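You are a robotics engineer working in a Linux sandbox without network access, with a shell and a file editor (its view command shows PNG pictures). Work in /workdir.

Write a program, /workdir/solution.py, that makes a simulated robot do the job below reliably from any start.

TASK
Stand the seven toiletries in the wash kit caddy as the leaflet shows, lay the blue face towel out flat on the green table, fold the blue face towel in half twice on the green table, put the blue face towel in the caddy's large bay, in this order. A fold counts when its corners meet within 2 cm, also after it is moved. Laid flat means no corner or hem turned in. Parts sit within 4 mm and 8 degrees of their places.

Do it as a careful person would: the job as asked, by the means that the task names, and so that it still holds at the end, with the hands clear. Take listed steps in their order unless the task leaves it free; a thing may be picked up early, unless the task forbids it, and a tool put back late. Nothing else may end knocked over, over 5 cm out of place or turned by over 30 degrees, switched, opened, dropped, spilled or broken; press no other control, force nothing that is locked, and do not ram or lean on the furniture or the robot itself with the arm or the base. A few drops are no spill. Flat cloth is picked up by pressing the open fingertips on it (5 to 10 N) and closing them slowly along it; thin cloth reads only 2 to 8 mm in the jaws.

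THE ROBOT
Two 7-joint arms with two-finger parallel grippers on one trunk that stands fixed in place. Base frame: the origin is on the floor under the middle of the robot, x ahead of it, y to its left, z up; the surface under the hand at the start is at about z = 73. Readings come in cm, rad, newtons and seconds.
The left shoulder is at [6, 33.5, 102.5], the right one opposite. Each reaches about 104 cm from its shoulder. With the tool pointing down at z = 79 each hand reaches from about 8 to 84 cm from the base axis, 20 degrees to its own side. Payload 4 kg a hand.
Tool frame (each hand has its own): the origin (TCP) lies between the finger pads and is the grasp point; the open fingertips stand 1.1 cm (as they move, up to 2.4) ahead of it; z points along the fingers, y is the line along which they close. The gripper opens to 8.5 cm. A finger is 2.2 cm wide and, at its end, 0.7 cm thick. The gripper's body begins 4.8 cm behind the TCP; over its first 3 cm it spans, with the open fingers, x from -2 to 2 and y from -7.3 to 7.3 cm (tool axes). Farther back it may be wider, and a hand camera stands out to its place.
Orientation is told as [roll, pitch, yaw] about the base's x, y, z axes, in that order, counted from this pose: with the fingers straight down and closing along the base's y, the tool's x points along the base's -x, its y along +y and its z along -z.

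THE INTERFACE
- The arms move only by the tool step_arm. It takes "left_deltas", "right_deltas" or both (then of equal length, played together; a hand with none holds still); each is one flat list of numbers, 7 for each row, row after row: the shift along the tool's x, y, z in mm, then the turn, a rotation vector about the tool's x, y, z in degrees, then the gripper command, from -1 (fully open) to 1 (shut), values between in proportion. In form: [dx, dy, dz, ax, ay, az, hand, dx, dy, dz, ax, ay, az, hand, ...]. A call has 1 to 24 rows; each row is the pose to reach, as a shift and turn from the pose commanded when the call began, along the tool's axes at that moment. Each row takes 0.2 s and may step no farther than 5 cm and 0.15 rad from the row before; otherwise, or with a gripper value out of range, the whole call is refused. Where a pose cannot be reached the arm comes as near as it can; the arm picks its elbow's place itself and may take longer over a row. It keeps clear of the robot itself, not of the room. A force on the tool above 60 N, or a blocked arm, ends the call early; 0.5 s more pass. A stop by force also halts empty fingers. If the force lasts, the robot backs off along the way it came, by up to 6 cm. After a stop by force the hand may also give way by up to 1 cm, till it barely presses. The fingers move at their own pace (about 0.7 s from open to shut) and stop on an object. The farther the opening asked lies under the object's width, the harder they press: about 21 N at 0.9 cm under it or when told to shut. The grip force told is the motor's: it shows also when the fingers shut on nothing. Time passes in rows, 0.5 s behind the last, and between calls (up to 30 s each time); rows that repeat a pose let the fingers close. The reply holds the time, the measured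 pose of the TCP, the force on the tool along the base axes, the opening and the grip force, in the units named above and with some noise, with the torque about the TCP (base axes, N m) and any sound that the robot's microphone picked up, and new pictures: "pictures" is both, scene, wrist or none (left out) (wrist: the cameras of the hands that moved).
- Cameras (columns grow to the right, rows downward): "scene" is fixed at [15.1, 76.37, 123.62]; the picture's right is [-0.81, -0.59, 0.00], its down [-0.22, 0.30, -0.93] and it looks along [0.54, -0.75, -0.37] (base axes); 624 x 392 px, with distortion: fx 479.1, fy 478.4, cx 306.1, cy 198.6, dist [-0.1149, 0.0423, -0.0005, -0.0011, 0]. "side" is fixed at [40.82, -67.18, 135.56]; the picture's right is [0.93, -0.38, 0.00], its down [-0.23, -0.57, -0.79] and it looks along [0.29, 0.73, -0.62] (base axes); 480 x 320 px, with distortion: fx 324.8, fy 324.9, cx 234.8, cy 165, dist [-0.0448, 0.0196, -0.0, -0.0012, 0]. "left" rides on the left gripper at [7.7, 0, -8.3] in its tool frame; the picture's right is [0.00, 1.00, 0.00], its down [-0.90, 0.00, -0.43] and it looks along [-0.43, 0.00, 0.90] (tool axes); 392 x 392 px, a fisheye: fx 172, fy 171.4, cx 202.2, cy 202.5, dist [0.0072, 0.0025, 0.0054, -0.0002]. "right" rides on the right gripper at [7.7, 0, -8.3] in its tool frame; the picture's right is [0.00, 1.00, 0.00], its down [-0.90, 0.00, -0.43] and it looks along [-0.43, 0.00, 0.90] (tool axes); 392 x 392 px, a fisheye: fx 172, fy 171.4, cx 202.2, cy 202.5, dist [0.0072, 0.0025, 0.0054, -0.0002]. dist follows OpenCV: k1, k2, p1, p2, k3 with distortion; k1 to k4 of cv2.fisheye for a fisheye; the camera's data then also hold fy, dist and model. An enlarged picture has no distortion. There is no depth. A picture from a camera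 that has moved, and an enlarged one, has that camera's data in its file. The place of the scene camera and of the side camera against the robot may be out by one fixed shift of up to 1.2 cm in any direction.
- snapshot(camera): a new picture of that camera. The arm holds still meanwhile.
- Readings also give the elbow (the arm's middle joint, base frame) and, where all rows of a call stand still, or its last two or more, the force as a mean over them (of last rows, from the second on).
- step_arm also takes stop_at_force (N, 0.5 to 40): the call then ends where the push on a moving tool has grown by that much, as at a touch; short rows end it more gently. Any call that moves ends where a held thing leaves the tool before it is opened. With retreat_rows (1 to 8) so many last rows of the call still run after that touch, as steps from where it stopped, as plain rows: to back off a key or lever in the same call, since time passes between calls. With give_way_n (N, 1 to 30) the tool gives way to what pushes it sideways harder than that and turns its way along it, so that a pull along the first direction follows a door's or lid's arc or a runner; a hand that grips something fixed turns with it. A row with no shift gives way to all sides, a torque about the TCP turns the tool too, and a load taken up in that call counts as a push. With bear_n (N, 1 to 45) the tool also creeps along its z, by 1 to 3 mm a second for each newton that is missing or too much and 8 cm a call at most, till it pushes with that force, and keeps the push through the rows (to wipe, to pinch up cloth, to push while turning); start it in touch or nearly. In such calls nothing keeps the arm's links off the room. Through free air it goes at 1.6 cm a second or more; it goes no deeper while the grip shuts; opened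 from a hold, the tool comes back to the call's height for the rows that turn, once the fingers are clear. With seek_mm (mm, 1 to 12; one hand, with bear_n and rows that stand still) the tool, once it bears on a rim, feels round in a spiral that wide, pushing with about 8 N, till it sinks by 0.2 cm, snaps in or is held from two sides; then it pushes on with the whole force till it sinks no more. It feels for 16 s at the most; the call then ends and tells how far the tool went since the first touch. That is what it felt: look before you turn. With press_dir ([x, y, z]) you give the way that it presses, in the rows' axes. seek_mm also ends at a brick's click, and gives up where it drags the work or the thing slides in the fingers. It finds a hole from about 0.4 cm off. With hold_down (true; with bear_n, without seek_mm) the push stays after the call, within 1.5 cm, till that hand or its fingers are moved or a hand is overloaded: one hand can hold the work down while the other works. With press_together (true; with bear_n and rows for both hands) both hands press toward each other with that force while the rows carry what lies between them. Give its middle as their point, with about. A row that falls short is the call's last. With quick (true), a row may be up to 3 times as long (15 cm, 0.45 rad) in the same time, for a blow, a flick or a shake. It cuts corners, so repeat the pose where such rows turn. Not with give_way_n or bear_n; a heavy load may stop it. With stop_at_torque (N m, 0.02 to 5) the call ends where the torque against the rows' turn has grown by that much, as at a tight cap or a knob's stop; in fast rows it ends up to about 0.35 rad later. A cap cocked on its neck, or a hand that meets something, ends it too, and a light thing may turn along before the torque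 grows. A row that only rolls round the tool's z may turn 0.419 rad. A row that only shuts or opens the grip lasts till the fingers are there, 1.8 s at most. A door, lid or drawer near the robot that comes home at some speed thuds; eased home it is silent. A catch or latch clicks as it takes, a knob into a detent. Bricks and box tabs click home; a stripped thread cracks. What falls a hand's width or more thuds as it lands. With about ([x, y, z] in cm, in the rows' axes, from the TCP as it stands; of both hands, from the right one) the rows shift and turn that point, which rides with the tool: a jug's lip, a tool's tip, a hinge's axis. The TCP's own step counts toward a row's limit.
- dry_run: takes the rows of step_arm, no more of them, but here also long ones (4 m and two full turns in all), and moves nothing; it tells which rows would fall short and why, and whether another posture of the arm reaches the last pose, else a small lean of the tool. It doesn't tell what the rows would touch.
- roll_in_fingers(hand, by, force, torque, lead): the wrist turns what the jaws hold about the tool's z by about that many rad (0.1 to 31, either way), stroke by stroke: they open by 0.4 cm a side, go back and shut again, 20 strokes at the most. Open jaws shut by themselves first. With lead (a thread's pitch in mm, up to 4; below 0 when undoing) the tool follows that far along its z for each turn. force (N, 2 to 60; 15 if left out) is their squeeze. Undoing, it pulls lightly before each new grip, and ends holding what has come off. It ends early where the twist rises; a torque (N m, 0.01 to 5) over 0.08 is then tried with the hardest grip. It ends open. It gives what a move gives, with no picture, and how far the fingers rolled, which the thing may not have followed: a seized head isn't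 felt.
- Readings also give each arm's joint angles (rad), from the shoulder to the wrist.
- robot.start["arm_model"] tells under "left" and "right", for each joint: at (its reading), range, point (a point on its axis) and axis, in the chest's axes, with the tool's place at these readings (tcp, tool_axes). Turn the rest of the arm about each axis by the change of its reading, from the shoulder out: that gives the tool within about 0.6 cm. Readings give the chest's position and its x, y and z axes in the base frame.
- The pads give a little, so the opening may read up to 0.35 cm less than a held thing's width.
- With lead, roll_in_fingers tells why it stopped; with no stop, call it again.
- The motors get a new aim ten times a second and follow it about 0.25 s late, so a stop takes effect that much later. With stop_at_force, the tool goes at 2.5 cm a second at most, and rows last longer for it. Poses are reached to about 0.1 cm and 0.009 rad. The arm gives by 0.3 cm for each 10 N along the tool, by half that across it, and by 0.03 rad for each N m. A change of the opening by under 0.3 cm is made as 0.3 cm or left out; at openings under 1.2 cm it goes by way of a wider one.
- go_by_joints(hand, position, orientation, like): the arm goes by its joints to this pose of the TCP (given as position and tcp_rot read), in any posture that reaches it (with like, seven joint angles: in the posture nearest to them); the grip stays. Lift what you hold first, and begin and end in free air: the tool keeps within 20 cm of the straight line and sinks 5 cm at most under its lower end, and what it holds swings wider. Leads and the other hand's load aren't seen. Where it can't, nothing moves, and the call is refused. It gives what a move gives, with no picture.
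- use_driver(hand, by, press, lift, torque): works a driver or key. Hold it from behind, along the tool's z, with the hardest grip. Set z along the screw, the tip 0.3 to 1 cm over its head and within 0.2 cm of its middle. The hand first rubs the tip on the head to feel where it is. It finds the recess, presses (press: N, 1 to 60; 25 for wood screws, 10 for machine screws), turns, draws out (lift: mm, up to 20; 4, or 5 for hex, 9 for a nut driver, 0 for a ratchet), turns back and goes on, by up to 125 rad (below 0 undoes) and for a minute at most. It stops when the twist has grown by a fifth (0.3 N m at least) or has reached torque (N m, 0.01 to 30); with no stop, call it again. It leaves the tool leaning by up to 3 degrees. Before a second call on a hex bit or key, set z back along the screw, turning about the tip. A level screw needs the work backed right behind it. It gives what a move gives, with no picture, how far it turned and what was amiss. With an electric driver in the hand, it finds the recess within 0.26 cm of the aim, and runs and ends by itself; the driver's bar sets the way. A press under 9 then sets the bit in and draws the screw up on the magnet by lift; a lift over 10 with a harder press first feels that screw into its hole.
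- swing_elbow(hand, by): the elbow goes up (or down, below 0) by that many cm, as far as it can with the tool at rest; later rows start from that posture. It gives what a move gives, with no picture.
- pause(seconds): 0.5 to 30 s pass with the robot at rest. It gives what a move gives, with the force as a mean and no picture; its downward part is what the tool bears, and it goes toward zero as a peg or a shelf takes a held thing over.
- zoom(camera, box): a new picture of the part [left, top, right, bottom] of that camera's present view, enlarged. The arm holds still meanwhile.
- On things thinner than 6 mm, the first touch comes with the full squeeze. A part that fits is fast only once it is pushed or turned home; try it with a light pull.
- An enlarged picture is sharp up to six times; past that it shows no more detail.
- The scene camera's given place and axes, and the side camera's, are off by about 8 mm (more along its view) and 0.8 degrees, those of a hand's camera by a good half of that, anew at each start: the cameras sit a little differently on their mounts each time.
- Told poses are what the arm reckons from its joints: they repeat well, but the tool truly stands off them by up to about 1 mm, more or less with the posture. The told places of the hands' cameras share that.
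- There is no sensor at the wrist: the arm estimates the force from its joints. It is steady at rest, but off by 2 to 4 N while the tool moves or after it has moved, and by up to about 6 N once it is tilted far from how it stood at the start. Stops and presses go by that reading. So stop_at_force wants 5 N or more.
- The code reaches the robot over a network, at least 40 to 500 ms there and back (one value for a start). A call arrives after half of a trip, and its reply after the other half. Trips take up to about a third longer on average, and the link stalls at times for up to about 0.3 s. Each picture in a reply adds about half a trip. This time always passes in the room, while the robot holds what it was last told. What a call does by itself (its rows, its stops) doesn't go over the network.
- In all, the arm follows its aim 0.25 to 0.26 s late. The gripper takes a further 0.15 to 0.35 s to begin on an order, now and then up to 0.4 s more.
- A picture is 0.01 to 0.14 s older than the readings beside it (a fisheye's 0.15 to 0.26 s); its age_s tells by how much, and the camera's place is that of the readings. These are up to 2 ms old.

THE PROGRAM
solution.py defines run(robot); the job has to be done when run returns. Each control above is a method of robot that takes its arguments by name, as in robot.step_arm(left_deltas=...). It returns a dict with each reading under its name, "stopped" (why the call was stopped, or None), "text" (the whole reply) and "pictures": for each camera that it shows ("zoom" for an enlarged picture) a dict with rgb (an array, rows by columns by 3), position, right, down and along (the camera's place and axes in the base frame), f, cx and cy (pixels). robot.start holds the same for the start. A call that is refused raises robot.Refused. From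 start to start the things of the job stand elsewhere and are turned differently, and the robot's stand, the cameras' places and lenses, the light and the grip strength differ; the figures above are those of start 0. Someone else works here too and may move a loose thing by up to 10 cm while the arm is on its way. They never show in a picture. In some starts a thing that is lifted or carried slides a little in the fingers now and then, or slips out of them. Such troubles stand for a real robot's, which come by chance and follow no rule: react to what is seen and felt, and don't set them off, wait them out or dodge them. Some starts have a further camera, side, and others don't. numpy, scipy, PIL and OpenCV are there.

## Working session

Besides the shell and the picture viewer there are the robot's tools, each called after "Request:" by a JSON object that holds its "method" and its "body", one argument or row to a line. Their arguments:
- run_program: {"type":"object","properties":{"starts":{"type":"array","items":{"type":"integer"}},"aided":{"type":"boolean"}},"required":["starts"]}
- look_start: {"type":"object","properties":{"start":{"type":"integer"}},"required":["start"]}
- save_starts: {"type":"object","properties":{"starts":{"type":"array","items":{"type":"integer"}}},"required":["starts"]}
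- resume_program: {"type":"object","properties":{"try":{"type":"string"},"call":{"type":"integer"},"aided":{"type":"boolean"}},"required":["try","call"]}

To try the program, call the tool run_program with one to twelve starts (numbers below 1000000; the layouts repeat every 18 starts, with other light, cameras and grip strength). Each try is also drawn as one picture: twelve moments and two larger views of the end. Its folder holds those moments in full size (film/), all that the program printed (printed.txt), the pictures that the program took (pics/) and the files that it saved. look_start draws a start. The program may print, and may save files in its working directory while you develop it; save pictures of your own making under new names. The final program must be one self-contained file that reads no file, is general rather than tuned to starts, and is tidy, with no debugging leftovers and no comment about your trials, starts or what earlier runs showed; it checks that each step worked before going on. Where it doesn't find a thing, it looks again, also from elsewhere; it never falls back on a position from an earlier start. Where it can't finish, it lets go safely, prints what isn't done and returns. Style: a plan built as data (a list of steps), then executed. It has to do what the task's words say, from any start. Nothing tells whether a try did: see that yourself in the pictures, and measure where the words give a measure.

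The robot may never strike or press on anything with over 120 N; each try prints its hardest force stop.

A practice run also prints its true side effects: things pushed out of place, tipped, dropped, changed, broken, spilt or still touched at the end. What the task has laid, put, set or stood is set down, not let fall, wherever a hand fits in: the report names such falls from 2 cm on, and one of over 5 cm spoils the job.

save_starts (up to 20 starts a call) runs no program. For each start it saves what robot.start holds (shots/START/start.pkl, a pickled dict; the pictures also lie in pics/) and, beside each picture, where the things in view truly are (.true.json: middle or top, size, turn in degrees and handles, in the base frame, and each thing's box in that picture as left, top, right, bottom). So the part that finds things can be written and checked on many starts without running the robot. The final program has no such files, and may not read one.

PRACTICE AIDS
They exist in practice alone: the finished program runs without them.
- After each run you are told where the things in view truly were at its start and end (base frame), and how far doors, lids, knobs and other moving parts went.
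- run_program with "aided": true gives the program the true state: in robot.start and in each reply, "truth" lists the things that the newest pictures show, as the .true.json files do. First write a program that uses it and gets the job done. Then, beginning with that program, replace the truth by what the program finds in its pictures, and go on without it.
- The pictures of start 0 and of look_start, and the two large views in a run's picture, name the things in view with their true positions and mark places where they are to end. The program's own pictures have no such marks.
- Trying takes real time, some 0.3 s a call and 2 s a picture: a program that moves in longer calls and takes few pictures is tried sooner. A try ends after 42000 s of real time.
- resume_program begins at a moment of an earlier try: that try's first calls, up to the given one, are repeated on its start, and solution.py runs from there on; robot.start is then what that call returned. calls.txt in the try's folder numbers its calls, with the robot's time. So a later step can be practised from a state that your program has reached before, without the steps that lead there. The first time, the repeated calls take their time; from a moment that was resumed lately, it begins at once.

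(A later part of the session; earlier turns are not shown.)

```bash
cd /workdir && cat dev/p5_*.py
```

```text
# ---------------------------------------------------------------- seeing the towel

TOWEL = 28.5
LAYER = 0.5


def largest(mask):
    """The largest patch of a mask, with its holes filled."""
    labels, count = ndimage.label(mask)
    if count == 0:
        return mask
    return ndimage.binary_fill_holes(labels == np.argmax(np.bincount(labels[mask])))


def blue_in(job, hand, view, chart, z):
    """Where on a chart a view shows the towel's blue, with its stripes bridged; and where it shows anything."""
    blue, seen = chart.paint(view, z, job.palettes[hand].match(view, "towel"))
    blue = (chart.blurred(blue, 0.1) > 0.5) & seen & ~view.hides(job.others(), chart.at(z))
    return largest(chart.grown(chart.grown(blue, 0.8), -0.8)), seen


def cloth_in(job, hand, view, chart, z):
    """The same with its white hem: all that lies next to the blue and is not green."""
    blue, seen = blue_in(job, hand, view, chart, z)
    around = chart.grown(blue, 5.0) & ~chart.grown(blue, 1.5) & seen
    if not around.any():
        return blue, seen
    colours = chart.blurred(chart.paint(view, z)[0], 0.07)
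    colours = colours * TABLE_GREEN / np.median(colours[around], 0)
    hem = (colours @ [0.35, -1.0, 0.65] > -0.028 * colours.sum(2)) & chart.grown(blue, 1.1)
    return largest(chart.grown(chart.grown(hem | blue, -0.15), 0.15)), seen


class Shape:
    """The towel's outline from above. Its corners: near left, near right, far right, far left."""

    def __init__(self, chart, mask):
        self.chart, self.mask, self.confirmed = chart, mask, False
        self.area = mask.sum() * chart.cell ** 2
        if self.area < 60:
            raise Trouble("the towel was not found")
        self.middle = chart.xy[mask].mean(0)
        cells = max(cv2.findContours(np.uint8(mask), cv2.RETR_EXTERNAL, cv2.CHAIN_APPROX_NONE)[0], key=len)[:, 0]
        points = ndimage.gaussian_filter1d(chart.xy[cells[:, 1], cells[:, 0]], 1.0, axis=0, mode="wrap")
        way = np.r_[0, np.cumsum(np.linalg.norm(np.diff(points, axis=0), axis=1))]
        self.points = np.column_stack([np.interp(np.arange(0, way[-1], 0.1), way, values) for values in points.T])
        angle = wrapped(np.radians(cv2.minAreaRect(np.float32(self.points))[2]), np.pi / 2)
        outward = heading(angle + np.pi * np.array([0.75, -0.75, -0.25, 0.25])).T
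        self.corners = self.points[(self.points @ outward.T).argmax(0)] + 0.15 * outward
        self.sides = np.linalg.norm(self.corners - np.roll(self.corners, -1, 0), axis=1)
        self.left = unit(self.corners[3] - self.corners[2])
        self.far = -left_of(self.left)

    def is_rectangle(self, depth, width, within):
        """Whether it is a full rectangle of about this size."""
        diagonals = np.linalg.norm(self.corners[:2] - self.corners[2:], axis=1)
        misses = np.r_[self.sides - [width, depth, width, depth], (diagonals - np.hypot(depth, width)) / 1.3]
        log('rectangle',misses,round(self.area/(depth*width),3))  #DBG
        return np.abs(misses).max() < within and abs(self.area - depth * width) < 0.7 * within * (depth + width)

    def outermost(self, index, points=None):
        """One corner, as far out as any layer reaches toward the two sides that meet there."""
        points = self.points if points is None else points
        ways = np.array([self.far, self.left]) * [[1 if index > 1 else -1], [1 if index in (0, 3) else -1]]
        near = points[np.linalg.norm(points - self.corners[index], axis=1) < 3.2]
        return (near @ ways.T).max(0) @ ways if len(near) else self.corners[index]

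    def tips(self):
        """The outline's pointed places, each with how much it looks like a corner of the cloth."""
        def bend(steps):
            back, on = (np.roll(self.points, k, 0) - self.points for k in (steps, -steps))
            return np.pi - np.abs(wrapped(np.arctan2(*on.T) - np.arctan2(*back.T)))

        convex = self.chart.value(self.chart.blurred(self.mask, 0.5), self.points) < 0.45
        pointed = np.minimum((bend(6) + bend(11)) / 2, 1.45) * convex + 0.05 * bend(8)
        found = (pointed == ndimage.maximum_filter1d(pointed, 21, mode="wrap")) & (pointed > 0.4)
        return list(zip(np.flatnonzero(found), pointed[found]))

    def hem_ends(self, table_top, far_hem_bonus):
        """The two tips that seem most to be the ends of one hem: for each hand, a tip and the way into it."""
        cloth, pairs = self.chart.xy[self.mask][::25], []
        for (first, first_merit), (second, second_merit) in itertools.combinations(self.tips(), 2):
            ends = sorted((first, second), key=lambda index: -self.points[index, 1])
            left, right = self.points[ends]
            length, slant = np.linalg.norm(left - right), abs(angle_of(left - right) - np.pi / 2)
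            way_round = 0.1 * abs(wrapped(second - first, len(self.points)))
            nearer = ((cloth - right) @ left_of(left - right) > 0).mean()
            cramped = np.maximum(2.6 - table_top.room_at(self.points[ends]), 0).sum()
            if 16 < length < TOWEL + 2 and slant < 1.1:
                pairs.append((1.5 * (first_merit + second_merit) + 0.15 * length - 3.5 * max(slant - 0.4, 0)
                              - 0.1 * max(way_round - TOWEL - 2, 0) - 3 * max(min(nearer, 1 - nearer), 0.25)
                              - 1.5 * cramped + far_hem_bonus * nearer, ends))
        log('pairs',[(round(m,2),self.points[e].ravel()) for m,e in sorted(pairs)[::-1][:3]])  #DBG
        if not pairs:
            raise Trouble("no two corners of the towel were found")
        return {hand: (self.points[index], unit(np.take(self.points, [index - 12, index + 12], 0, mode="wrap").mean(0)
                                                - self.points[index]))
                for hand, index in zip(HANDS, max(pairs)[1])}


def watch_from(job, hand, middle):
    """A view of the towel from a hand's own side."""
    return job.view_from([middle[0] + 2, middle[1] + 17 * SIDE[hand], TABLE + 31], np.pi * SIDE[hand],
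                         block([*middle, TABLE + 1], [18, 18, 1]), hand)


def see_towel(job, middle):
    """Measures the towel's outline as what both hands' cameras agree on."""
    before = job.towel
    for _ in range(2):
        chart = Chart(middle - 24, middle + 24, 0.08)
        views = {hand: watch_from(job, hand, middle) for hand in HANDS}
        masks, seen = zip(*(cloth_in(job, hand, view, chart, TABLE + 0.3) for hand, view in views.items()))
        job.towel = Shape(chart, largest(np.any(masks, 0) & np.all(np.array(masks) | ~np.array(seen), 0)))
        towel_log(job)  #DBG
        if np.abs(job.towel.points - middle).max() < 20.0:
            break
        middle = job.towel.middle
    job.towel.confirmed = before is not None and np.abs(job.towel.corners - before.corners).max() < 0.4


def corner_below(job, hand, index):
    """Measures a corner of the outline anew, from the hand that holds cloth near it."""
    corner = job.towel.outermost(index)
    chart = Chart(corner - 6, corner + 6, 0.06)
    view = job.body.look(hand, block([*corner, TABLE], [6, 6, 0]))
    cloth, seen = cloth_in(job, hand, view, chart, TABLE + 0.4)
    found = job.towel.outermost(index, chart.xy[cloth & seen])
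    corner_log(index, found, corner)  #DBG
    return found if np.linalg.norm(found - corner) < 2.7 else corner


class TableTop:
    """The free part of the green table, and the middle of the place with most room for the spread towel."""

    def __init__(self, chart, free):
        self.chart = chart
        self.room = chart.cell * (ndimage.distance_transform_edt(free) - ndimage.distance_transform_edt(~free))
        all_round = ndimage.minimum_filter(self.room, round(TOWEL / chart.cell) | 1, mode="nearest")
        corners = block(np.zeros(3), np.full(3, TOWEL / 2))[::2, :2]
        lacks = [*(weight * (3.0 - chart.value(all_round, chart.xy + shift))
                   for weight, shift in ((1.0, (0.0, 0.0)), (1.0, (-4.0, 0.0)), (2.0, (0.0, -3.8)))),
                 *((6.2 if corner[0] < 0 else 4.2) - self.room_at(chart.xy + corner) for corner in corners),
                 0.25 * (chart.xy[..., 0] - 58), 0.25 * (chart.xy[..., 1] - 13)]
        cost = (np.maximum(lacks, 0) ** 2).sum(0) + chart.xy @ [0.05, 0.1]
        self.work_place = next(chart.peaks(-cost, 1, 1.0))[0]

    def room_at(self, xy):
        """How far places are from the nearest thing or edge."""
        return self.chart.value(self.room, xy)


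def find_towel(job):
    """Finds the towel and, the first time, the free part of the table round it."""
    job.park("left")
    x, y = job.caddy.place[:2]
    for place in ((x - 8, y + 30), (x - 4, y + 42), (x - 14, y + 14)):
        chart = Chart((22, y + 4), (98, y + 68), 0.25)
        view = job.view_from([min(place[0], 54), place[1], TABLE + 42], -1.57, block([*place, TABLE], [42, 36, 0]))
        cloth, _ = cloth_in(job, "right", view, chart, TABLE)
        if cloth.sum() * chart.cell ** 2 > 100:
            green, seen = chart.paint(view, TABLE, job.palettes["right"].match(view, "table"))
            free = (chart.blurred(green, 0.5) > 0.3) & seen | chart.grown(cloth, 2.5)
            job.table_top = job.table_top or TableTop(chart, chart.grown(chart.grown(free, 0.6), -0.6))
            log('work place',job.table_top.work_place)  #DBG
            return see_towel(job, chart.xy[cloth].mean(0))
    raise Trouble("the towel was not found")


# ---------------------------------------------------------------- handling the towel

def towel_pose(job, hand, xy, z, yaw, lean=(0.0, 0.0)):
    """The pose that puts the shut fingertips at a place, within reach."""
    arm = job.body.arms[hand]
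    leaned = arm.in_reach(tips_at(make_pose(xy, z, yaw, lean)))
    return tips_at(make_pose(xy, z, yaw, leaned[3:5]))


class Pinch:
    """A grip on the towel's edge: one finger comes down on the table, the other on the cloth."""

    def __init__(self, job, hand, xy, inward, yaw, opening, thickness, lean):
        self.hand, self.xy, self.inward, self.opening, self.lean = hand, xy, inward, opening, lean
        tips = make_pose(xy, TABLE, yaw, lean_toward(inward, lean))
        tips[3:5] = job.body.arms[hand].in_reach(tips_at(raised(tips, 1.5), opening), level=True)[3:5]
        tilt = np.abs(axes_of(tips)[2])
        height = 1.1 * tilt[0] + max((opening / 2 + 0.7) * tilt[1], thickness - opening / 2 * tilt[1])
        self.pose = tips_at(raised(tips, height), opening)

    def still_there(self, job):
        """Whether the towel lies under the hovering hand as it was measured."""
        chart = Chart(self.xy - 5, self.xy + 5, 0.1)
        view = job.body.look(self.hand, block([*self.xy, TABLE], [5, 5, 0]))
        blue, seen = blue_in(job, self.hand, view, chart, TABLE + 0.4)
        expected = job.towel.chart.value(job.towel.mask, chart.xy) > 0.5
        log('hover',self.hand,(blue == expected)[seen].mean(),seen.mean())  #DBG
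        return (blue == expected)[seen].mean() > 0.7

    def rolling_shut(self, pose, thickness):
        """Rows that keep one fingertip still on the cloth while the other slides up to it on the table."""
        def half_way(opening, lean):
            return opening / 2 * np.append(self.inward * np.cos(lean), np.sin(lean))

        inner, rows = tips_of(pose, self.opening)[:3] + half_way(self.opening, self.lean), []
        for opening in np.arange(self.opening - 0.35, thickness + 1.19, -0.35):
            lean = np.arcsin(thickness / (opening + 0.7))
            tips = inner - half_way(opening, lean)
            leaned = make_pose(tips, tips[2], pose[5], self.pose[3:5] + lean_toward(self.inward, lean - self.lean))
            rows.append(np.append(tips_at(leaned, opening), opening))
        return rows + 2 * rows[-1:]


def press_on(job, pinches):
    """Presses the open fingertips down."""
    body, arms = job.body, job.body.arms
    for each in pinches:
        job.go(each.hand, raised(each.pose, 9.0), each.pose[5], each.opening)
        each.pose[5] = arms[each.hand].unwound(each.pose)[5]
    if not job.towel.confirmed and not all(each.still_there(job) for each in pinches):
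        raise Trouble("the towel has moved")
    body.move({each.hand: raised(each.pose, 3.0) for each in pinches}, step=2.0)
    body.follow({each.hand: raised(each.pose, 0.2) for each in pinches}, step=0.5, stop_at_force=12)
    if max(arms[each.hand].pose[2] - each.pose[2] for each in pinches) > 2.5:
        raise Trouble("something is in the way of the fingers")
    body.follow({each.hand: arms[each.hand].pose for each in pinches}, rows=3, bear_n=7)


def take_up(job, hands):
    """Eases the shut fingers off the table; tells where their tips are."""
    arms = job.body.arms
    job.body.follow({hand: raised(arms[hand].pose, 0.9) for hand in hands}, rows=2)
    log('GRIPS',[arms[hand].opening for hand in hands])  #DBG
    holds_cloth(job, hands)
    return {hand: tips_of(arms[hand].pose)[:2] for hand in hands}


def pinch(job, pinches, shift):
    """Closes the pressed fingertips slowly along the cloth, while the hands move in by `shift`."""
    press_on(job, pinches)
    job.body.follow({each.hand: shifted(job.body.arms[each.hand].pose, shift * each.inward) for each in pinches},
                    0.0, rows=8, bear_n=7)
    return take_up(job, [each.hand for each in pinches])


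def holds_cloth(job, hands):
    if min(job.body.arms[hand].opening for hand in hands) < 0.1:
        raise Trouble("the towel is not in the fingers")


def lead(job, legs, step=2.2):
    """Moves hands that hold the towel."""
    job.body.move(legs, step=step, within=1.5)
    holds_cloth(job, legs)


def let_go(job, outward, opening, sweep=0.0):
    """Opens each hand by its outer finger, strokes the pinched end flat with the inner one, and rises."""
    body, arms = job.body, job.body.arms
    body.follow({hand: shifted(arms[hand].pose, way * (opening - arms[hand].opening) / 2)
                 for hand, way in outward.items()}, opening, rows=3)
    if sweep:
        body.follow({hand: shifted(arms[hand].pose, way * sweep) for hand, way in outward.items()}, step=0.6)
    body.move({hand: arms[hand].in_reach(raised(arms[hand].pose, 7.0)) for hand in outward}, step=1.5, within=2.0)


def arc(job, hand, start, end, yaw):
    """Poses that take the fingertips over in an arch, from one place to just short of another."""
    shares = np.linspace(0, 1, 17)[1:-1]
    points = start + np.outer(shares, end - start) + np.outer(11.0 * np.sin(np.pi * shares) ** 0.9, UP)
    return [towel_pose(job, hand, point, point[2], yaw) for point in points]


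def lay_out(job):
    """Lifts the towel by the ends of one hem and draws it out over the table, that hem first."""
    towel = job.towel
    far_hem_bonus, pinches = 0.7 if towel.area < 0.8 * TOWEL ** 2 else -0.5 * job.last_way, []
    ends = towel.hem_ends(job.table_top, far_hem_bonus)
    true_ends({h: e[0] for h, e in ends.items()})  #DBG
    along = unit(ends["left"][0] - ends["right"][0])
    way = job.last_way = np.sign((towel.middle - ends["right"][0]) @ left_of(along))
    spread = way < 0
    for hand, (tip, into) in ends.items():
        turn, straight = -SIDE[hand] * way, angle_of(-SIDE[hand] * along)
        hem = heading(straight + np.clip(wrapped(angle_of(into) - turn * np.pi / 4 - straight), -0.45, 0.45))
        side, yaw = turn * left_of(hem), angle_of(-SIDE[hand] * hem) - np.pi / 2 + np.pi * SIDE[hand]
        if spread:
            yaw += np.pi / 2 * SIDE[hand]
            pinches.append(Pinch(job, hand, tip + 1.8 * hem + 1.2 * side, side, yaw, 4.2, LAYER, 0.05))
        else:
            depth = 1.6 + 0.3 * (job.tries[lay_out] % 3)
            pinches.append(Pinch(job, hand, tip + depth * (hem + side), hem, yaw, 5.0, LAYER, 0.1))
    held = pinch(job, pinches, 1.7 if spread else 1.0)
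    x, y = job.table_top.work_place

    def both(ahead, z, span):
        return {hand: towel_pose(job, hand, (x + way * ahead, y + SIDE[hand] * span / 2), TABLE + z,
                                 np.pi * SIDE[hand] * (1.5 if spread else 1.0),
                                 lean_toward(heading(0.0), 0.0 if spread else 0.15 * way)) for hand in HANDS}

    lead(job, {hand: raised(job.body.arms[hand].pose, 8.0) for hand in HANDS})
    lead(job, both(-13, 31, max(np.linalg.norm(held["left"] - held["right"]), 19.0)), step=1.6)
    taut = job.body.follow(both(-14.6, 31, TOWEL - (3.5 if spread else 5.5)), step=0.5, stop_at_force=14)
    job.body.rest(1.0)
    span = job.left.pose[1] - job.right.pose[1] - (0.6 if taut else 0.0)
    log('span',span,taut)  #DBG
    last = 10.0 if spread else 11.4
    legs = [both(ahead, z, span) for ahead, z in ((-14.6, 28), (-7.6, 21), (6.4, 7), (last - 1.5, 2), (last, 0.8))]
    lead(job, {hand: [poses[hand] for poses in legs] for hand in HANDS})
    if spread:
        let_go(job, dict.fromkeys(HANDS, way * heading(0.0)), 2.2, 2.0)
    else:
        for hand in sorted(HANDS, key=lambda hand: -job.body.arms[hand].opening):
            let_go(job, {hand: heading(SIDE[hand] * np.pi / 2)}, 3.5, 3.0)
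    see_towel(job, job.table_top.work_place)


def is_flat(job):
    """Whether the towel shows its full square, clear of the caddy; drawn out only once, it has to beyond doubt."""
    return (job.towel.is_rectangle(28.6, 28.9, 1.25 if job.tries[lay_out] else 0.75)
            and not job.caddy.covers(job.towel.points, 3.0).any())


def is_halved(job):
    return job.towel.is_rectangle(14.6, 29.0, 1.9)


def is_quartered(job):
    return job.towel.is_rectangle(14.7, 14.1, 2.2)


def fold_away(job):
    """Both hands lay the near corners on the far ones, a little to the right, where the second fold evens it out."""
    towel = job.towel
    along = unit(towel.corners[0] - towel.corners[1])
    inward = -left_of(along)
    yaws = {hand: angle_of(inward) + 1.5 * np.pi * SIDE[hand] for hand in HANDS}
    held = pinch(job, [Pinch(job, hand, corner + 1.2 * inward - 1.8 * SIDE[hand] * along, inward,
                             yaws[hand], 4.2, LAYER, 0.05) for hand, corner in zip(HANDS, towel.corners)], 1.7)
    span = np.linalg.norm(held["left"] - held["right"])

    def ends(far_left, far_right):
        left = unit(far_left - far_right)
        middle = (far_left + far_right) / 2 + 2.8 * left_of(left) - 0.6 * left
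        return {hand: np.append(middle + SIDE[hand] * span / 2 * left, TABLE + 1.3) for hand in HANDS}

    lead(job, {hand: arc(job, hand, np.append(held[hand], TABLE + 0.4), end - np.append(towel.far, 0), yaws[hand])
               for hand, end in ends(towel.corners[3], towel.corners[2]).items()}, step=4.5)
    lead(job, {hand: towel_pose(job, hand, end, end[2], yaws[hand])
               for hand, end in ends(corner_below(job, "left", 3), corner_below(job, "right", 2)).items()}, step=0.8)
    towel_log(job,'hang')  #DBG
    let_go(job, dict.fromkeys(HANDS, towel.far), 2.5, 2.0)
    see_towel(job, towel.middle + 5 * towel.far)


def fold_across(job):
    """The left hand lays the left end of the folded towel on its right end."""
    towel = job.towel
    yaw, back = angle_of(towel.far) + np.pi, 6.5
    down_left, down_right = (unit(towel.corners[near] - towel.corners[far]) for near, far in ((0, 3), (1, 2)))
    job.rise("right", TABLE + 20)
    job.go("right", shifted(job.right.pose, [-6.0, -20.0]))
    held = pinch(job, [Pinch(job, "left", towel.outermost(3) + back * down_left - 1.7 * towel.left, -towel.left,
                             yaw, 4.6, 2.2 * LAYER, 0.17)], 1.6)["left"]
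    offset = (back - 0.4) * down_right + 4.0 * towel.left
    lead(job, {"left": arc(job, "left", np.append(held, TABLE + 0.5),
                           np.append(towel.outermost(2) + offset + towel.left, TABLE + 2.5), yaw)}, step=4.5)
    lead(job, {"left": towel_pose(job, "left", corner_below(job, "left", 2) + offset, TABLE + 2.5, yaw)}, step=0.8)
    towel_log(job,'hang')  #DBG
    let_go(job, {"left": -towel.left}, 2.8, 3.5)
    see_towel(job, towel.middle - 7 * towel.left)


def put_in_bay(job):
    """The right hand takes all layers by their open edge and lays the towel in the large bay, its fold first."""
    towel, caddy, arm = job.towel, job.caddy, job.right
    if any(caddy.in_bay(hull).any() for hull in job.others()):
        raise Trouble("the large bay is not free")
    job.park("left")
    refind_caddy(job)
    towel.confirmed = False
    back, opening = 5.0, 6.0
    edge = towel.outermost(2) + back * unit(towel.corners[1] - towel.corners[2])
    grip = Pinch(job, "right", edge + (opening / 2 - 0.5) * towel.left, towel.left, angle_of(towel.far) - np.pi,
                 opening, 3.8 * LAYER, 1.5 / (opening + 0.7))
    if room_for([grip.pose], gripper_parts(opening)[:1], [caddy.hull()]) < 0.2:
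        raise Trouble("the towel lies too near the caddy")
    press_on(job, [grip])
    job.body.play({"right": grip.rolling_shut(arm.pose, 3 * LAYER)}, bear_n=7)
    job.body.follow({"right": shifted(arm.pose, 0.3 * towel.left)}, 0.0, rows=4)
    held = take_up(job, ["right"])["right"]
    if not 1.1 < arm.opening < 1.9:
        raise Trouble("the fingers do not hold just the towel's four layers")
    lead(job, {"right": [towel_pose(job, "right", held + aside * towel.left, TABLE + z, arm.pose[5],
                                    lean_toward(towel.left, lean))
                         for aside, z, lean in ((1, 5, 0.4), (3, 9, 0.3), (3, 15.5, 0.2))]}, step=1.8)
    towel_log(job,'hang')  #DBG
    ahead, left = BAY_MIDDLE[0] + 7.4 - back, left_of(heading(caddy.place[2]))
    end = (held - edge) @ towel.left - 7.0
    lead(job, {"right": [towel_pose(job, "right", caddy.at((ahead, aside)), FLOOR + z, caddy.place[2] - np.pi,
                                    lean_toward(left, lean))
                         for aside, z, lean in ((6.0, 15.1, 0.2), (6.0, 11, 0.2), (2.9, 8, 0.3),
                                                (end + 1.2, 4.8, 0.4), (end, 2.0, 0.4))]}, step=1.5)
    towel_log(job,'hang')  #DBG
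    job.body.move({"right": towel_pose(job, "right", caddy.at((ahead, end - 1.2)), FLOOR + 2.9, arm.pose[5])}, 4.0,
                  step=0.5, rows=5)
    towel_log(job,'hang')  #DBG
    let_go(job, {"right": -left}, 4.0, 2.5)


def lies_in_bay(job):
    """Whether the towel lies folded between the bay's walls."""
    middle = job.caddy.at(BAY_MIDDLE)
    chart = Chart(middle[:2] - 14, middle[:2] + 14, 0.08)
    view = job.view_from(middle + 27 * UP, -np.pi, block(middle, [12, 12, 0]))
    towel_log(job,'bay')  #DBG
    shape = Shape(chart, blue_in(job, "right", view, chart, FLOOR + 3 * LAYER)[0])
    return shape.is_rectangle(13.4, 14.0, 2.4) and job.caddy.in_bay(shape.points, 0.3).all()
```

```bash
cd /workdir && cat dev/p1_*.py && cat dev/p6_*.py
```

```text
"""Stand seven toiletries in the wash kit caddy, then lay out, fold and stow the face towel.

Lengths are in cm and angles in rad, in the base frame. A pose is [x, y, z, lean x, lean y, yaw]:
the tool points down, is turned by yaw, and is then leaned by the rotation vector (lean x, lean y).
"""
import itertools
from collections import Counter, namedtuple
from contextlib import suppress
from functools import cached_property, partial

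import cv2
import numpy as np
from scipy import ndimage
from scipy.optimize import least_squares
from scipy.spatial.transform import Rotation

HANDS = ("left", "right")
SIDE = {"left": 1.0, "right": -1.0}
DOWN = np.diag([-1.0, 1.0, -1.0])
UP = np.array([0.0, 0.0, 1.0])
OPEN = 8.5
WRIST_BEHIND_TCP = 31.0
WRIST_REACH = (26.6, 70.5)
ROW_TURN = 0.13


class Trouble(Exception):
    """A step did not work."""


# ---------------------------------------------------------------- geometry

def unit(v):
    v = np.asarray(v, float)
    return v / (np.linalg.norm(v) + 1e-12)


def heading(angle):
    return np.array([np.cos(angle), np.sin(angle)])


def angle_of(v):
    return float(np.arctan2(v[1], v[0]))


def left_of(v):
    return np.array([-v[1], v[0]])


def wrapped(angle, period=2 * np.pi):
    return (angle + period / 2) % period - period / 2


def turned(vector):
    return Rotation.from_rotvec(vector).as_matrix()


def make_pose(xy, z, yaw=0.0, lean=(0.0, 0.0)):
    return np.array([xy[0], xy[1], z, lean[0], lean[1], yaw], float)


def lean_toward(direction, angle):
    """The lean that swings the fingertips toward a level direction."""
    return -left_of(direction) * angle


def axes_of(pose):
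    return turned([pose[3], pose[4], 0.0]) @ turned([0.0, 0.0, pose[5]]) @ DOWN


def pose_of(position, axes, near_yaw):
    back = -axes[:, 2]
    hinge = np.cross(UP, back)
    lean = unit(hinge) * np.arctan2(np.linalg.norm(hinge), back[2])
    flat = turned(-lean) @ axes @ DOWN
    yaw = near_yaw + wrapped(np.arctan2(flat[1, 0], flat[0, 0]) - near_yaw)
    return np.array([*position, lean[0], lean[1], yaw])


def shifted(pose, shift):
    pose = np.array(pose, float)
    pose[:len(shift)] += shift
    return pose


def raised(pose, by):
    return shifted(pose, [0.0, 0.0, by])


def tip_length(opening):
    """How far the fingertips stand ahead of the TCP."""
    return float(np.interp(opening, [0, 2, 4, 5, 6, 8.5], [2.42, 2.42, 2.27, 2.12, 1.9, 1.1]))


def tips_at(pose, opening=0.0):
    """The TCP pose that puts the fingertips where the given pose is."""
    return shifted(pose, -axes_of(pose)[:, 2] * tip_length(opening))


def tips_of(pose, opening=0.0):
    return shifted(pose, axes_of(pose)[:, 2] * tip_length(opening))


# ---------------------------------------------------------------- cameras

class View:
    """One picture with its camera; `error` is the mount's shift and turn in camera axes."""

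    def __init__(self, picture, error=np.zeros(6)):
        self.picture = picture
        self.rgb = picture.get("rgb")
        axes = np.column_stack([picture["right"], picture["down"], picture["along"]])
        self.place = np.asarray(picture["position"], float) + axes @ error[:3]
        self.axes = axes @ turned(error[3:])
        self.focal = np.array([picture["f"], picture.get("fy", picture["f"])])
        self.middle = np.array([picture["cx"], picture["cy"]])

    def project(self, points):
        local = (np.asarray(points, float) - self.place) @ self.axes
        model, k = self.picture.get("model"), self.picture.get("dist")
        if model == "fisheye":
            radius = np.hypot(local[..., 0], local[..., 1]) + 1e-9
            angle = np.arctan2(radius, local[..., 2])
            scale = angle * np.polyval([k[3], k[2], k[1], k[0], 1.0], angle ** 2) / radius
        else:
            scale = 1.0 / np.maximum(local[..., 2], 1e-3)
            if model == "radial":
                square = np.minimum((local[..., :2] ** 2).sum(-1) * scale ** 2, 2.0)
                scale = scale * (1 + k[0] * square + k[1] * square ** 2)
        return local[..., :2] * scale[..., None] * self.focal + self.middle

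    def shows(self, pixels, margin=1.0):
        size = np.array(self.rgb.shape[1::-1])
        return ((pixels >= margin) & (pixels <= size - 1 - margin)).all(-1)

    @cached_property
    def slopes(self):
        """For each pixel, the products of the colour's slopes: right with right, right with down, down with down."""
        down, right = np.gradient(cv2.GaussianBlur(np.sqrt(np.float32(self.rgb)), (0, 0), 1.5), axis=(0, 1))
        return np.dstack([(right * right).sum(2), (right * down).sum(2), (down * down).sum(2)])

    def covered_by(self, bodies):
        """An image of where the bodies show, each given by points round it."""
        mask = np.zeros(self.rgb.shape[:2], np.uint8)
        for body in bodies:
            body = body[(body - self.place) @ self.axes[:, 2] > 1.0]
            if len(body):
                cv2.fillConvexPoly(mask, cv2.convexHull(np.int32(self.project(body))), 1)
        return cv2.dilate(mask, np.ones((7, 7)))

    def mute(self, bodies):
        """Makes the slopes where known bodies show count neither for nor against an edge."""
        self.slopes[self.covered_by(bodies) > 0] = (0.04, 0.0, 0.04)

    def hides(self, bodies, points):
        return self.sample(self.project(points), self.covered_by(bodies)) > 0

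    def sample(self, pixels, image=None):
        """Interpolated values of the picture, or of an image made from it."""
        image = self.rgb if image is None else image
        flat = np.clip(pixels, -9, 9999).astype(np.float32).reshape(-1, 2)
        count = len(flat)
        flat = np.resize(flat, (-(-count // 2048), 2048, 2))
        values = cv2.remap(np.asarray(image, np.float32), flat, None, cv2.INTER_LINEAR,
                           borderMode=cv2.BORDER_REPLICATE)
        return values.reshape(-1, *image.shape[2:])[:count].reshape(pixels.shape[:-1] + image.shape[2:])


# ---------------------------------------------------------------- the robot

class Arm:
    """The kinematic model of one arm, and what is known of its state."""

    def __init__(self, hand, start):
        model = start["arm_model"][hand]
        chest, origin = np.array(start["chest axes"]).T, np.array(start["chest position"])
        self.hand, self.side = hand, SIDE[hand]
        self.home = np.array(model["at"])
        self.limits = np.array(model["range"])
        self.points = np.array(model["point"]) @ chest.T + origin
        self.hinges = np.array(model["axis"]) @ chest.T
        self.tcp = chest @ model["tcp"] + origin
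        self.tool = chest @ np.array(model["tool_axes"]).T
        self.shoulder = self.points[1]
        self.pose = np.zeros(6)
        self.read(start)
        self.asked = self.opening if self.opening > 8.0 else 0.0

    def read(self, reply):
        name = self.hand + "_"
        self.joints = np.array(reply[name + "joint angles"])
        self.opening = reply[name + "grip_width"]
        self.force = np.array(reply[name + "contact_force"])
        self.axes = Rotation.from_euler("xyz", reply[name + "tcp_rot"]).as_matrix() @ DOWN
        position = reply[name + "position"]
        self.pose = pose_of(position, self.axes,
                            self.bearing(position) + self.side * (np.pi - self.joints[6]))

    def bearing(self, place):
        return angle_of(np.asarray(place[:2]) - self.shoulder[:2])

    def last_joint(self, pose):
        """About where the wrist's last joint stands at a pose."""
        return np.pi - self.side * (pose[5] - self.bearing(pose))

    def is_twisted(self):
        """Whether the posture leaves the upper arm or the forearm little room to turn."""
        return np.abs(self.joints[[0, 2, 4]]).max() > 2.4 or (self.joints[1] < 0 and abs(self.joints[0]) > 1.5)

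    def unwound(self, pose, near=None, slack=0.3):
        """The same pose with the full turn of yaw that the wrist can take."""
        near = self.pose[5] if near is None else near
        options = [shifted(pose, [0, 0, 0, 0, 0, 2 * np.pi * k]) for k in range(-3, 4)]
        return min((p for p in options if abs(self.last_joint(p)) <= np.pi + slack),
                   key=lambda p: abs(p[5] - near))

    def stretch(self, pose):
        """How far the wrist would have to go out beyond its reach (above 0) or in (below 0)."""
        distance = np.linalg.norm(pose[:3] - WRIST_BEHIND_TCP * axes_of(pose)[:, 2] - self.shoulder)
        return distance - np.clip(distance, *WRIST_REACH)

    def in_reach(self, pose, level=False):
        """The pose, leaned as little as the reach needs; level keeps both fingertips equally high."""
        direction = heading(self.bearing(pose)) * np.sign(self.stretch(pose))
        if level:
            direction = heading(pose[5]) * np.sign(heading(pose[5]) @ direction)
        for angle in np.arange(0.0, 0.8, 0.03):
            leaned = shifted(pose, [0, 0, 0, *lean_toward(direction, angle)])
            if self.stretch(leaned) == 0:
                break
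        return leaned

    def forward(self, joints):
        """The joints' places, the TCP and the tool's axes at the given joint angles."""
        axes, origin, places = np.eye(3), np.zeros(3), []
        turns = Rotation.from_rotvec(self.hinges * (joints - self.home)[:, None]).as_matrix()
        for turn, point in zip(turns, self.points):
            places.append(axes @ point + origin)
            origin = origin + axes @ (point - turn @ point)
            axes = axes @ turn
        return np.array(places), axes @ self.tcp + origin, axes @ self.tool

    def posture(self, pose):
        """Joint angles for a pose, with the elbow high and a little outward."""
        axes, bearing = axes_of(pose), self.bearing(pose)
        outward = np.append(left_of(heading(bearing)) * self.side, 0.0)

        def misfit(joints):
            places, tcp, tool = self.forward(joints)
            return np.r_[tcp - pose[:3], 30 * Rotation.from_matrix(tool.T @ axes).as_rotvec(),
                         0.01 * ((places[3] - self.shoulder) @ outward - 4.0),
                         0.5 * max(0.0, abs(joints[6]) - 2.5)]

        guess = np.array([-self.side * bearing, 0.7, 0.0, 1.3, 0.0, 1.1,
                          np.clip(self.last_joint(pose), -2.6, 2.6)])
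        low, high = self.limits[:, 0] + 0.05, self.limits[:, 1] - 0.05
        return least_squares(misfit, np.clip(guess, low, high), bounds=(low, high), max_nfev=40).x


class Body:
    """Moves the arms and takes pictures."""

    def __init__(self, robot):
        self.robot = robot
        self.arms = {hand: Arm(hand, robot.start) for hand in HANDS}
        self.camera_error = {hand: np.zeros(6) for hand in HANDS}
        self.lens, self.mount, self.at_rest = {}, {}, True
        for hand, arm in self.arms.items():
            picture = robot.start["pictures"][hand]
            view = View(picture)
            self.lens[hand] = picture
            self.mount[hand] = (arm.axes.T @ (view.place - arm.pose[:3]), arm.axes.T @ view.axes)

    def read(self, reply):
        for arm in self.arms.values():
            arm.read(reply)
        self.at_rest = False
        return reply

    def rest(self, seconds=0.5):
        if not self.at_rest:
            self.read(self.robot.pause(seconds=seconds))
            self.at_rest = True

    def play(self, rows, **options):
        """Plays rows (pose and opening) for one or both hands; returns why it stopped, or None."""
        count, done = len(next(iter(rows.values()))), 0
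        while done < count:
            take = min(24, count - done)
            while take > 1 and any(abs(path[done + take - 1][5] - self.arms[hand].pose[5]) > 2.8
                                   for hand, path in rows.items()):
                take -= 1
            deltas = {}
            for hand, path in rows.items():
                arm, numbers = self.arms[hand], []
                for row in path[done:done + take]:
                    numbers += [*(10 * arm.axes.T @ (row[:3] - arm.pose[:3])),
                                *Rotation.from_matrix(arm.axes.T @ axes_of(row)).as_rotvec(degrees=True),
                                np.clip(1 - 2 * row[6] / OPEN, -1, 1)]
                deltas[hand + "_deltas"] = [float(number) for number in numbers]
            try:
                stopped = self.read(self.robot.step_arm(**deltas, **options))["stopped"]
            except self.robot.Refused as refusal:
                return f"refused: {refusal}"
            done += take
            for hand, path in rows.items():
                self.arms[hand].asked = path[done - 1][6]
            if stopped:
                return stopped
        return None

    def follow(self, legs, opening=None, step=4.0, rows=1, **options):
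        """Straight legs through each hand's poses, at most `step` a row and at least `rows` a leg."""
        legs = {hand: np.atleast_2d(poses) for hand, poses in legs.items()}
        here = {hand: np.append(self.arms[hand].pose, self.arms[hand].asked) for hand in legs}
        paths = {hand: [] for hand in legs}
        for index in range(len(next(iter(legs.values())))):
            there = {hand: np.append(poses[index], here[hand][6] if opening is None else opening)
                     for hand, poses in legs.items()}
            ways = [there[hand] - here[hand] for hand in legs]
            count = int(np.ceil(max(rows, *(np.linalg.norm(way[:3]) / step for way in ways),
                                    *(np.linalg.norm(way[3:6]) / ROW_TURN for way in ways))))
            for hand in legs:
                paths[hand] += list(np.linspace(here[hand], there[hand], count + 1)[1:])
            here = there
        return self.play(paths, **options)

    def miss(self, hand, pose):
        """How far a hand is from a pose, with a turn counted at a hand's length."""
        arm = self.arms[hand]
        turn = Rotation.from_matrix(arm.axes.T @ axes_of(pose)).magnitude()
        return float(np.linalg.norm(arm.pose[:3] - pose[:3]) + 10 * turn)

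    def move(self, legs, opening=None, step=4.0, rows=1, within=1.0):
        """Like follow, but the hands have to arrive."""
        stopped = self.follow(legs, opening, step, rows)
        ends = {hand: np.atleast_2d(poses)[-1] for hand, poses in legs.items()}
        if not stopped and max(self.miss(hand, end) for hand, end in ends.items()) > within:
            stopped = self.follow(ends, opening, step=min(step, 2.0))
        if stopped or max(self.miss(hand, end) for hand, end in ends.items()) > within:
            raise Trouble(stopped or "a hand did not reach its place")

    def grip(self, hands, opening, rows=1):
        return self.follow({hand: self.arms[hand].pose for hand in hands}, opening, rows=rows)

    def swing(self, hand, pose):
        """Goes by the joints, through free air, and ends in a roomy posture."""
        arm = self.arms[hand]
        orientation = Rotation.from_matrix(axes_of(pose) @ DOWN).as_euler("xyz")
        try:
            self.read(self.robot.go_by_joints(
                hand=hand, position=[float(v) for v in pose[:3]],
                orientation=[float(v) for v in orientation], like=[float(v) for v in arm.posture(pose)]))
        except self.robot.Refused:
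            pass
        if self.miss(hand, pose) > 0.5 or abs(arm.pose[5] - pose[5]) > 1.0:
            self.move({hand: pose})

    def camera(self, hand, pose=None):
        """The hand's camera, at the present or another pose, without a picture."""
        pose = self.arms[hand].pose if pose is None else pose
        offset, axes = self.mount[hand]
        right, down, along = (axes_of(pose) @ axes).T
        return View(dict(self.lens[hand], position=pose[:3] + axes_of(pose) @ offset,
                         right=right, down=down, along=along), self.camera_error[hand])

    def camera_over(self, hand, place, yaw, lean=(0.0, 0.0)):
        """The pose that puts the hand's camera at a place."""
        pose = make_pose(place, place[2], yaw, lean)
        return shifted(pose, -axes_of(pose) @ self.mount[hand][0])

    def look(self, hand, points):
        """An enlarged picture from the hand's camera that holds the given points."""
        self.rest()
        camera = self.camera(hand)
        pixels = camera.project(np.reshape(points, (-1, 3)))
        size = np.array(camera.rgb.shape[1::-1])
        low, high = np.clip(pixels.min(0), 30, size - 70), np.clip(pixels.max(0), 70, size - 30)
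        middle, half = (low + high) / 2, np.maximum((high - low) / 2, 20)
        box = np.r_[np.maximum(middle - half, 0), np.minimum(middle + half, size)]
        reply = self.robot.zoom(camera=hand, box=[int(round(v)) for v in box])
        return View(reply["pictures"]["zoom"], self.camera_error[hand])


def block(middle, half):
    """The eight corners of an upright box."""
    signs = np.array([[x, y, z] for x in (-1, 1) for y in (-1, 1) for z in (-1, 1)])
    return np.asarray(middle, float) + signs * np.asarray(half, float)


# ---------------------------------------------------------------- the plan

def always(job):
    return True


Step = namedtuple("Step", "name action worked can_begin tries vital", defaults=(always, always, 3, True))


def make_plan(job):
    """The steps in their order. After one that is not vital has failed, the rest is still worth doing.

    The toiletries come up twice: one that was hemmed in gets its second chance once the others are stowed.
    """
    return [Step("find the caddy", find_caddy),
            Step("match the hands' cameras", match_cameras, vital=False),
            *(Step(f"stand the {thing.name} in the caddy", partial(stand_in_caddy, thing), partial(is_stowed, thing),
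                   tries=4, vital=False) for thing in 2 * job.toiletries),
            Step("find the towel", find_towel),
            Step("lay the towel out flat", lay_out, is_flat, tries=8),
            Step("fold the towel in half", fold_away, is_halved, is_flat, 4),
            Step("fold the towel in half again", fold_across, is_quartered, is_halved, 4),
            Step("put the towel in the large bay", put_in_bay, lies_in_bay, is_quartered, 4)]


def let_go_safely(job):
    """Sets down whatever the hands hold, and lifts them clear."""
    body, arms = job.body, job.body.arms
    with suppress(Trouble):
        if job.hold is not None:
            job.hold.put_aside()
    pinching = [hand for hand in HANDS if arms[hand].asked < 1.0 and job.towel is not None]
    with suppress(Trouble):
        if pinching:
            body.follow({hand: raised(arms[hand].pose, min(0.0, RIM + 4.5 - arms[hand].pose[2])) for hand in pinching},
                        step=2.0)
            let_go(job, dict.fromkeys(pinching, np.zeros(2)), 4.0)
    for hand in HANDS:
        with suppress(Trouble):
            job.rise(hand, TABLE + 20)


def attempt(job, step):
    """Tries a step once and checks it; tells whether it worked."""
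    try:
        step.action(job)
        if step.worked(job):
            return True
        print(f"{step.name}: the check failed")
    except Trouble as trouble:
        print(f"{step.name}: {trouble}")
        let_go_safely(job)
        with suppress(Trouble):
            if job.towel is not None:
                find_towel(job)
    job.tries[step.action] += 1
    return False


def execute(job, plan):
    """Works through the plan, going back where a step's starting state is lost; returns the steps not done."""
    index, skipped = 0, {}
    while index < len(plan):
        step = plan[index]
        if job.tries[step.action] >= step.tries:
            if step.vital:
                break
            skipped[step.name] = step
            index += 1
        elif not step.can_begin(job):
            index -= 1
        elif attempt(job, step):
            skipped.pop(step.name, None)
            index += 1
    return [*skipped.values(), *plan[index:]]


def run(robot):
    job = Job(robot)
    not_done = execute(job, make_plan(job))
    let_go_safely(job)
    for step in not_done:
        print("not done:", step.name)
    if not not_done:
        print("all steps are done")
```

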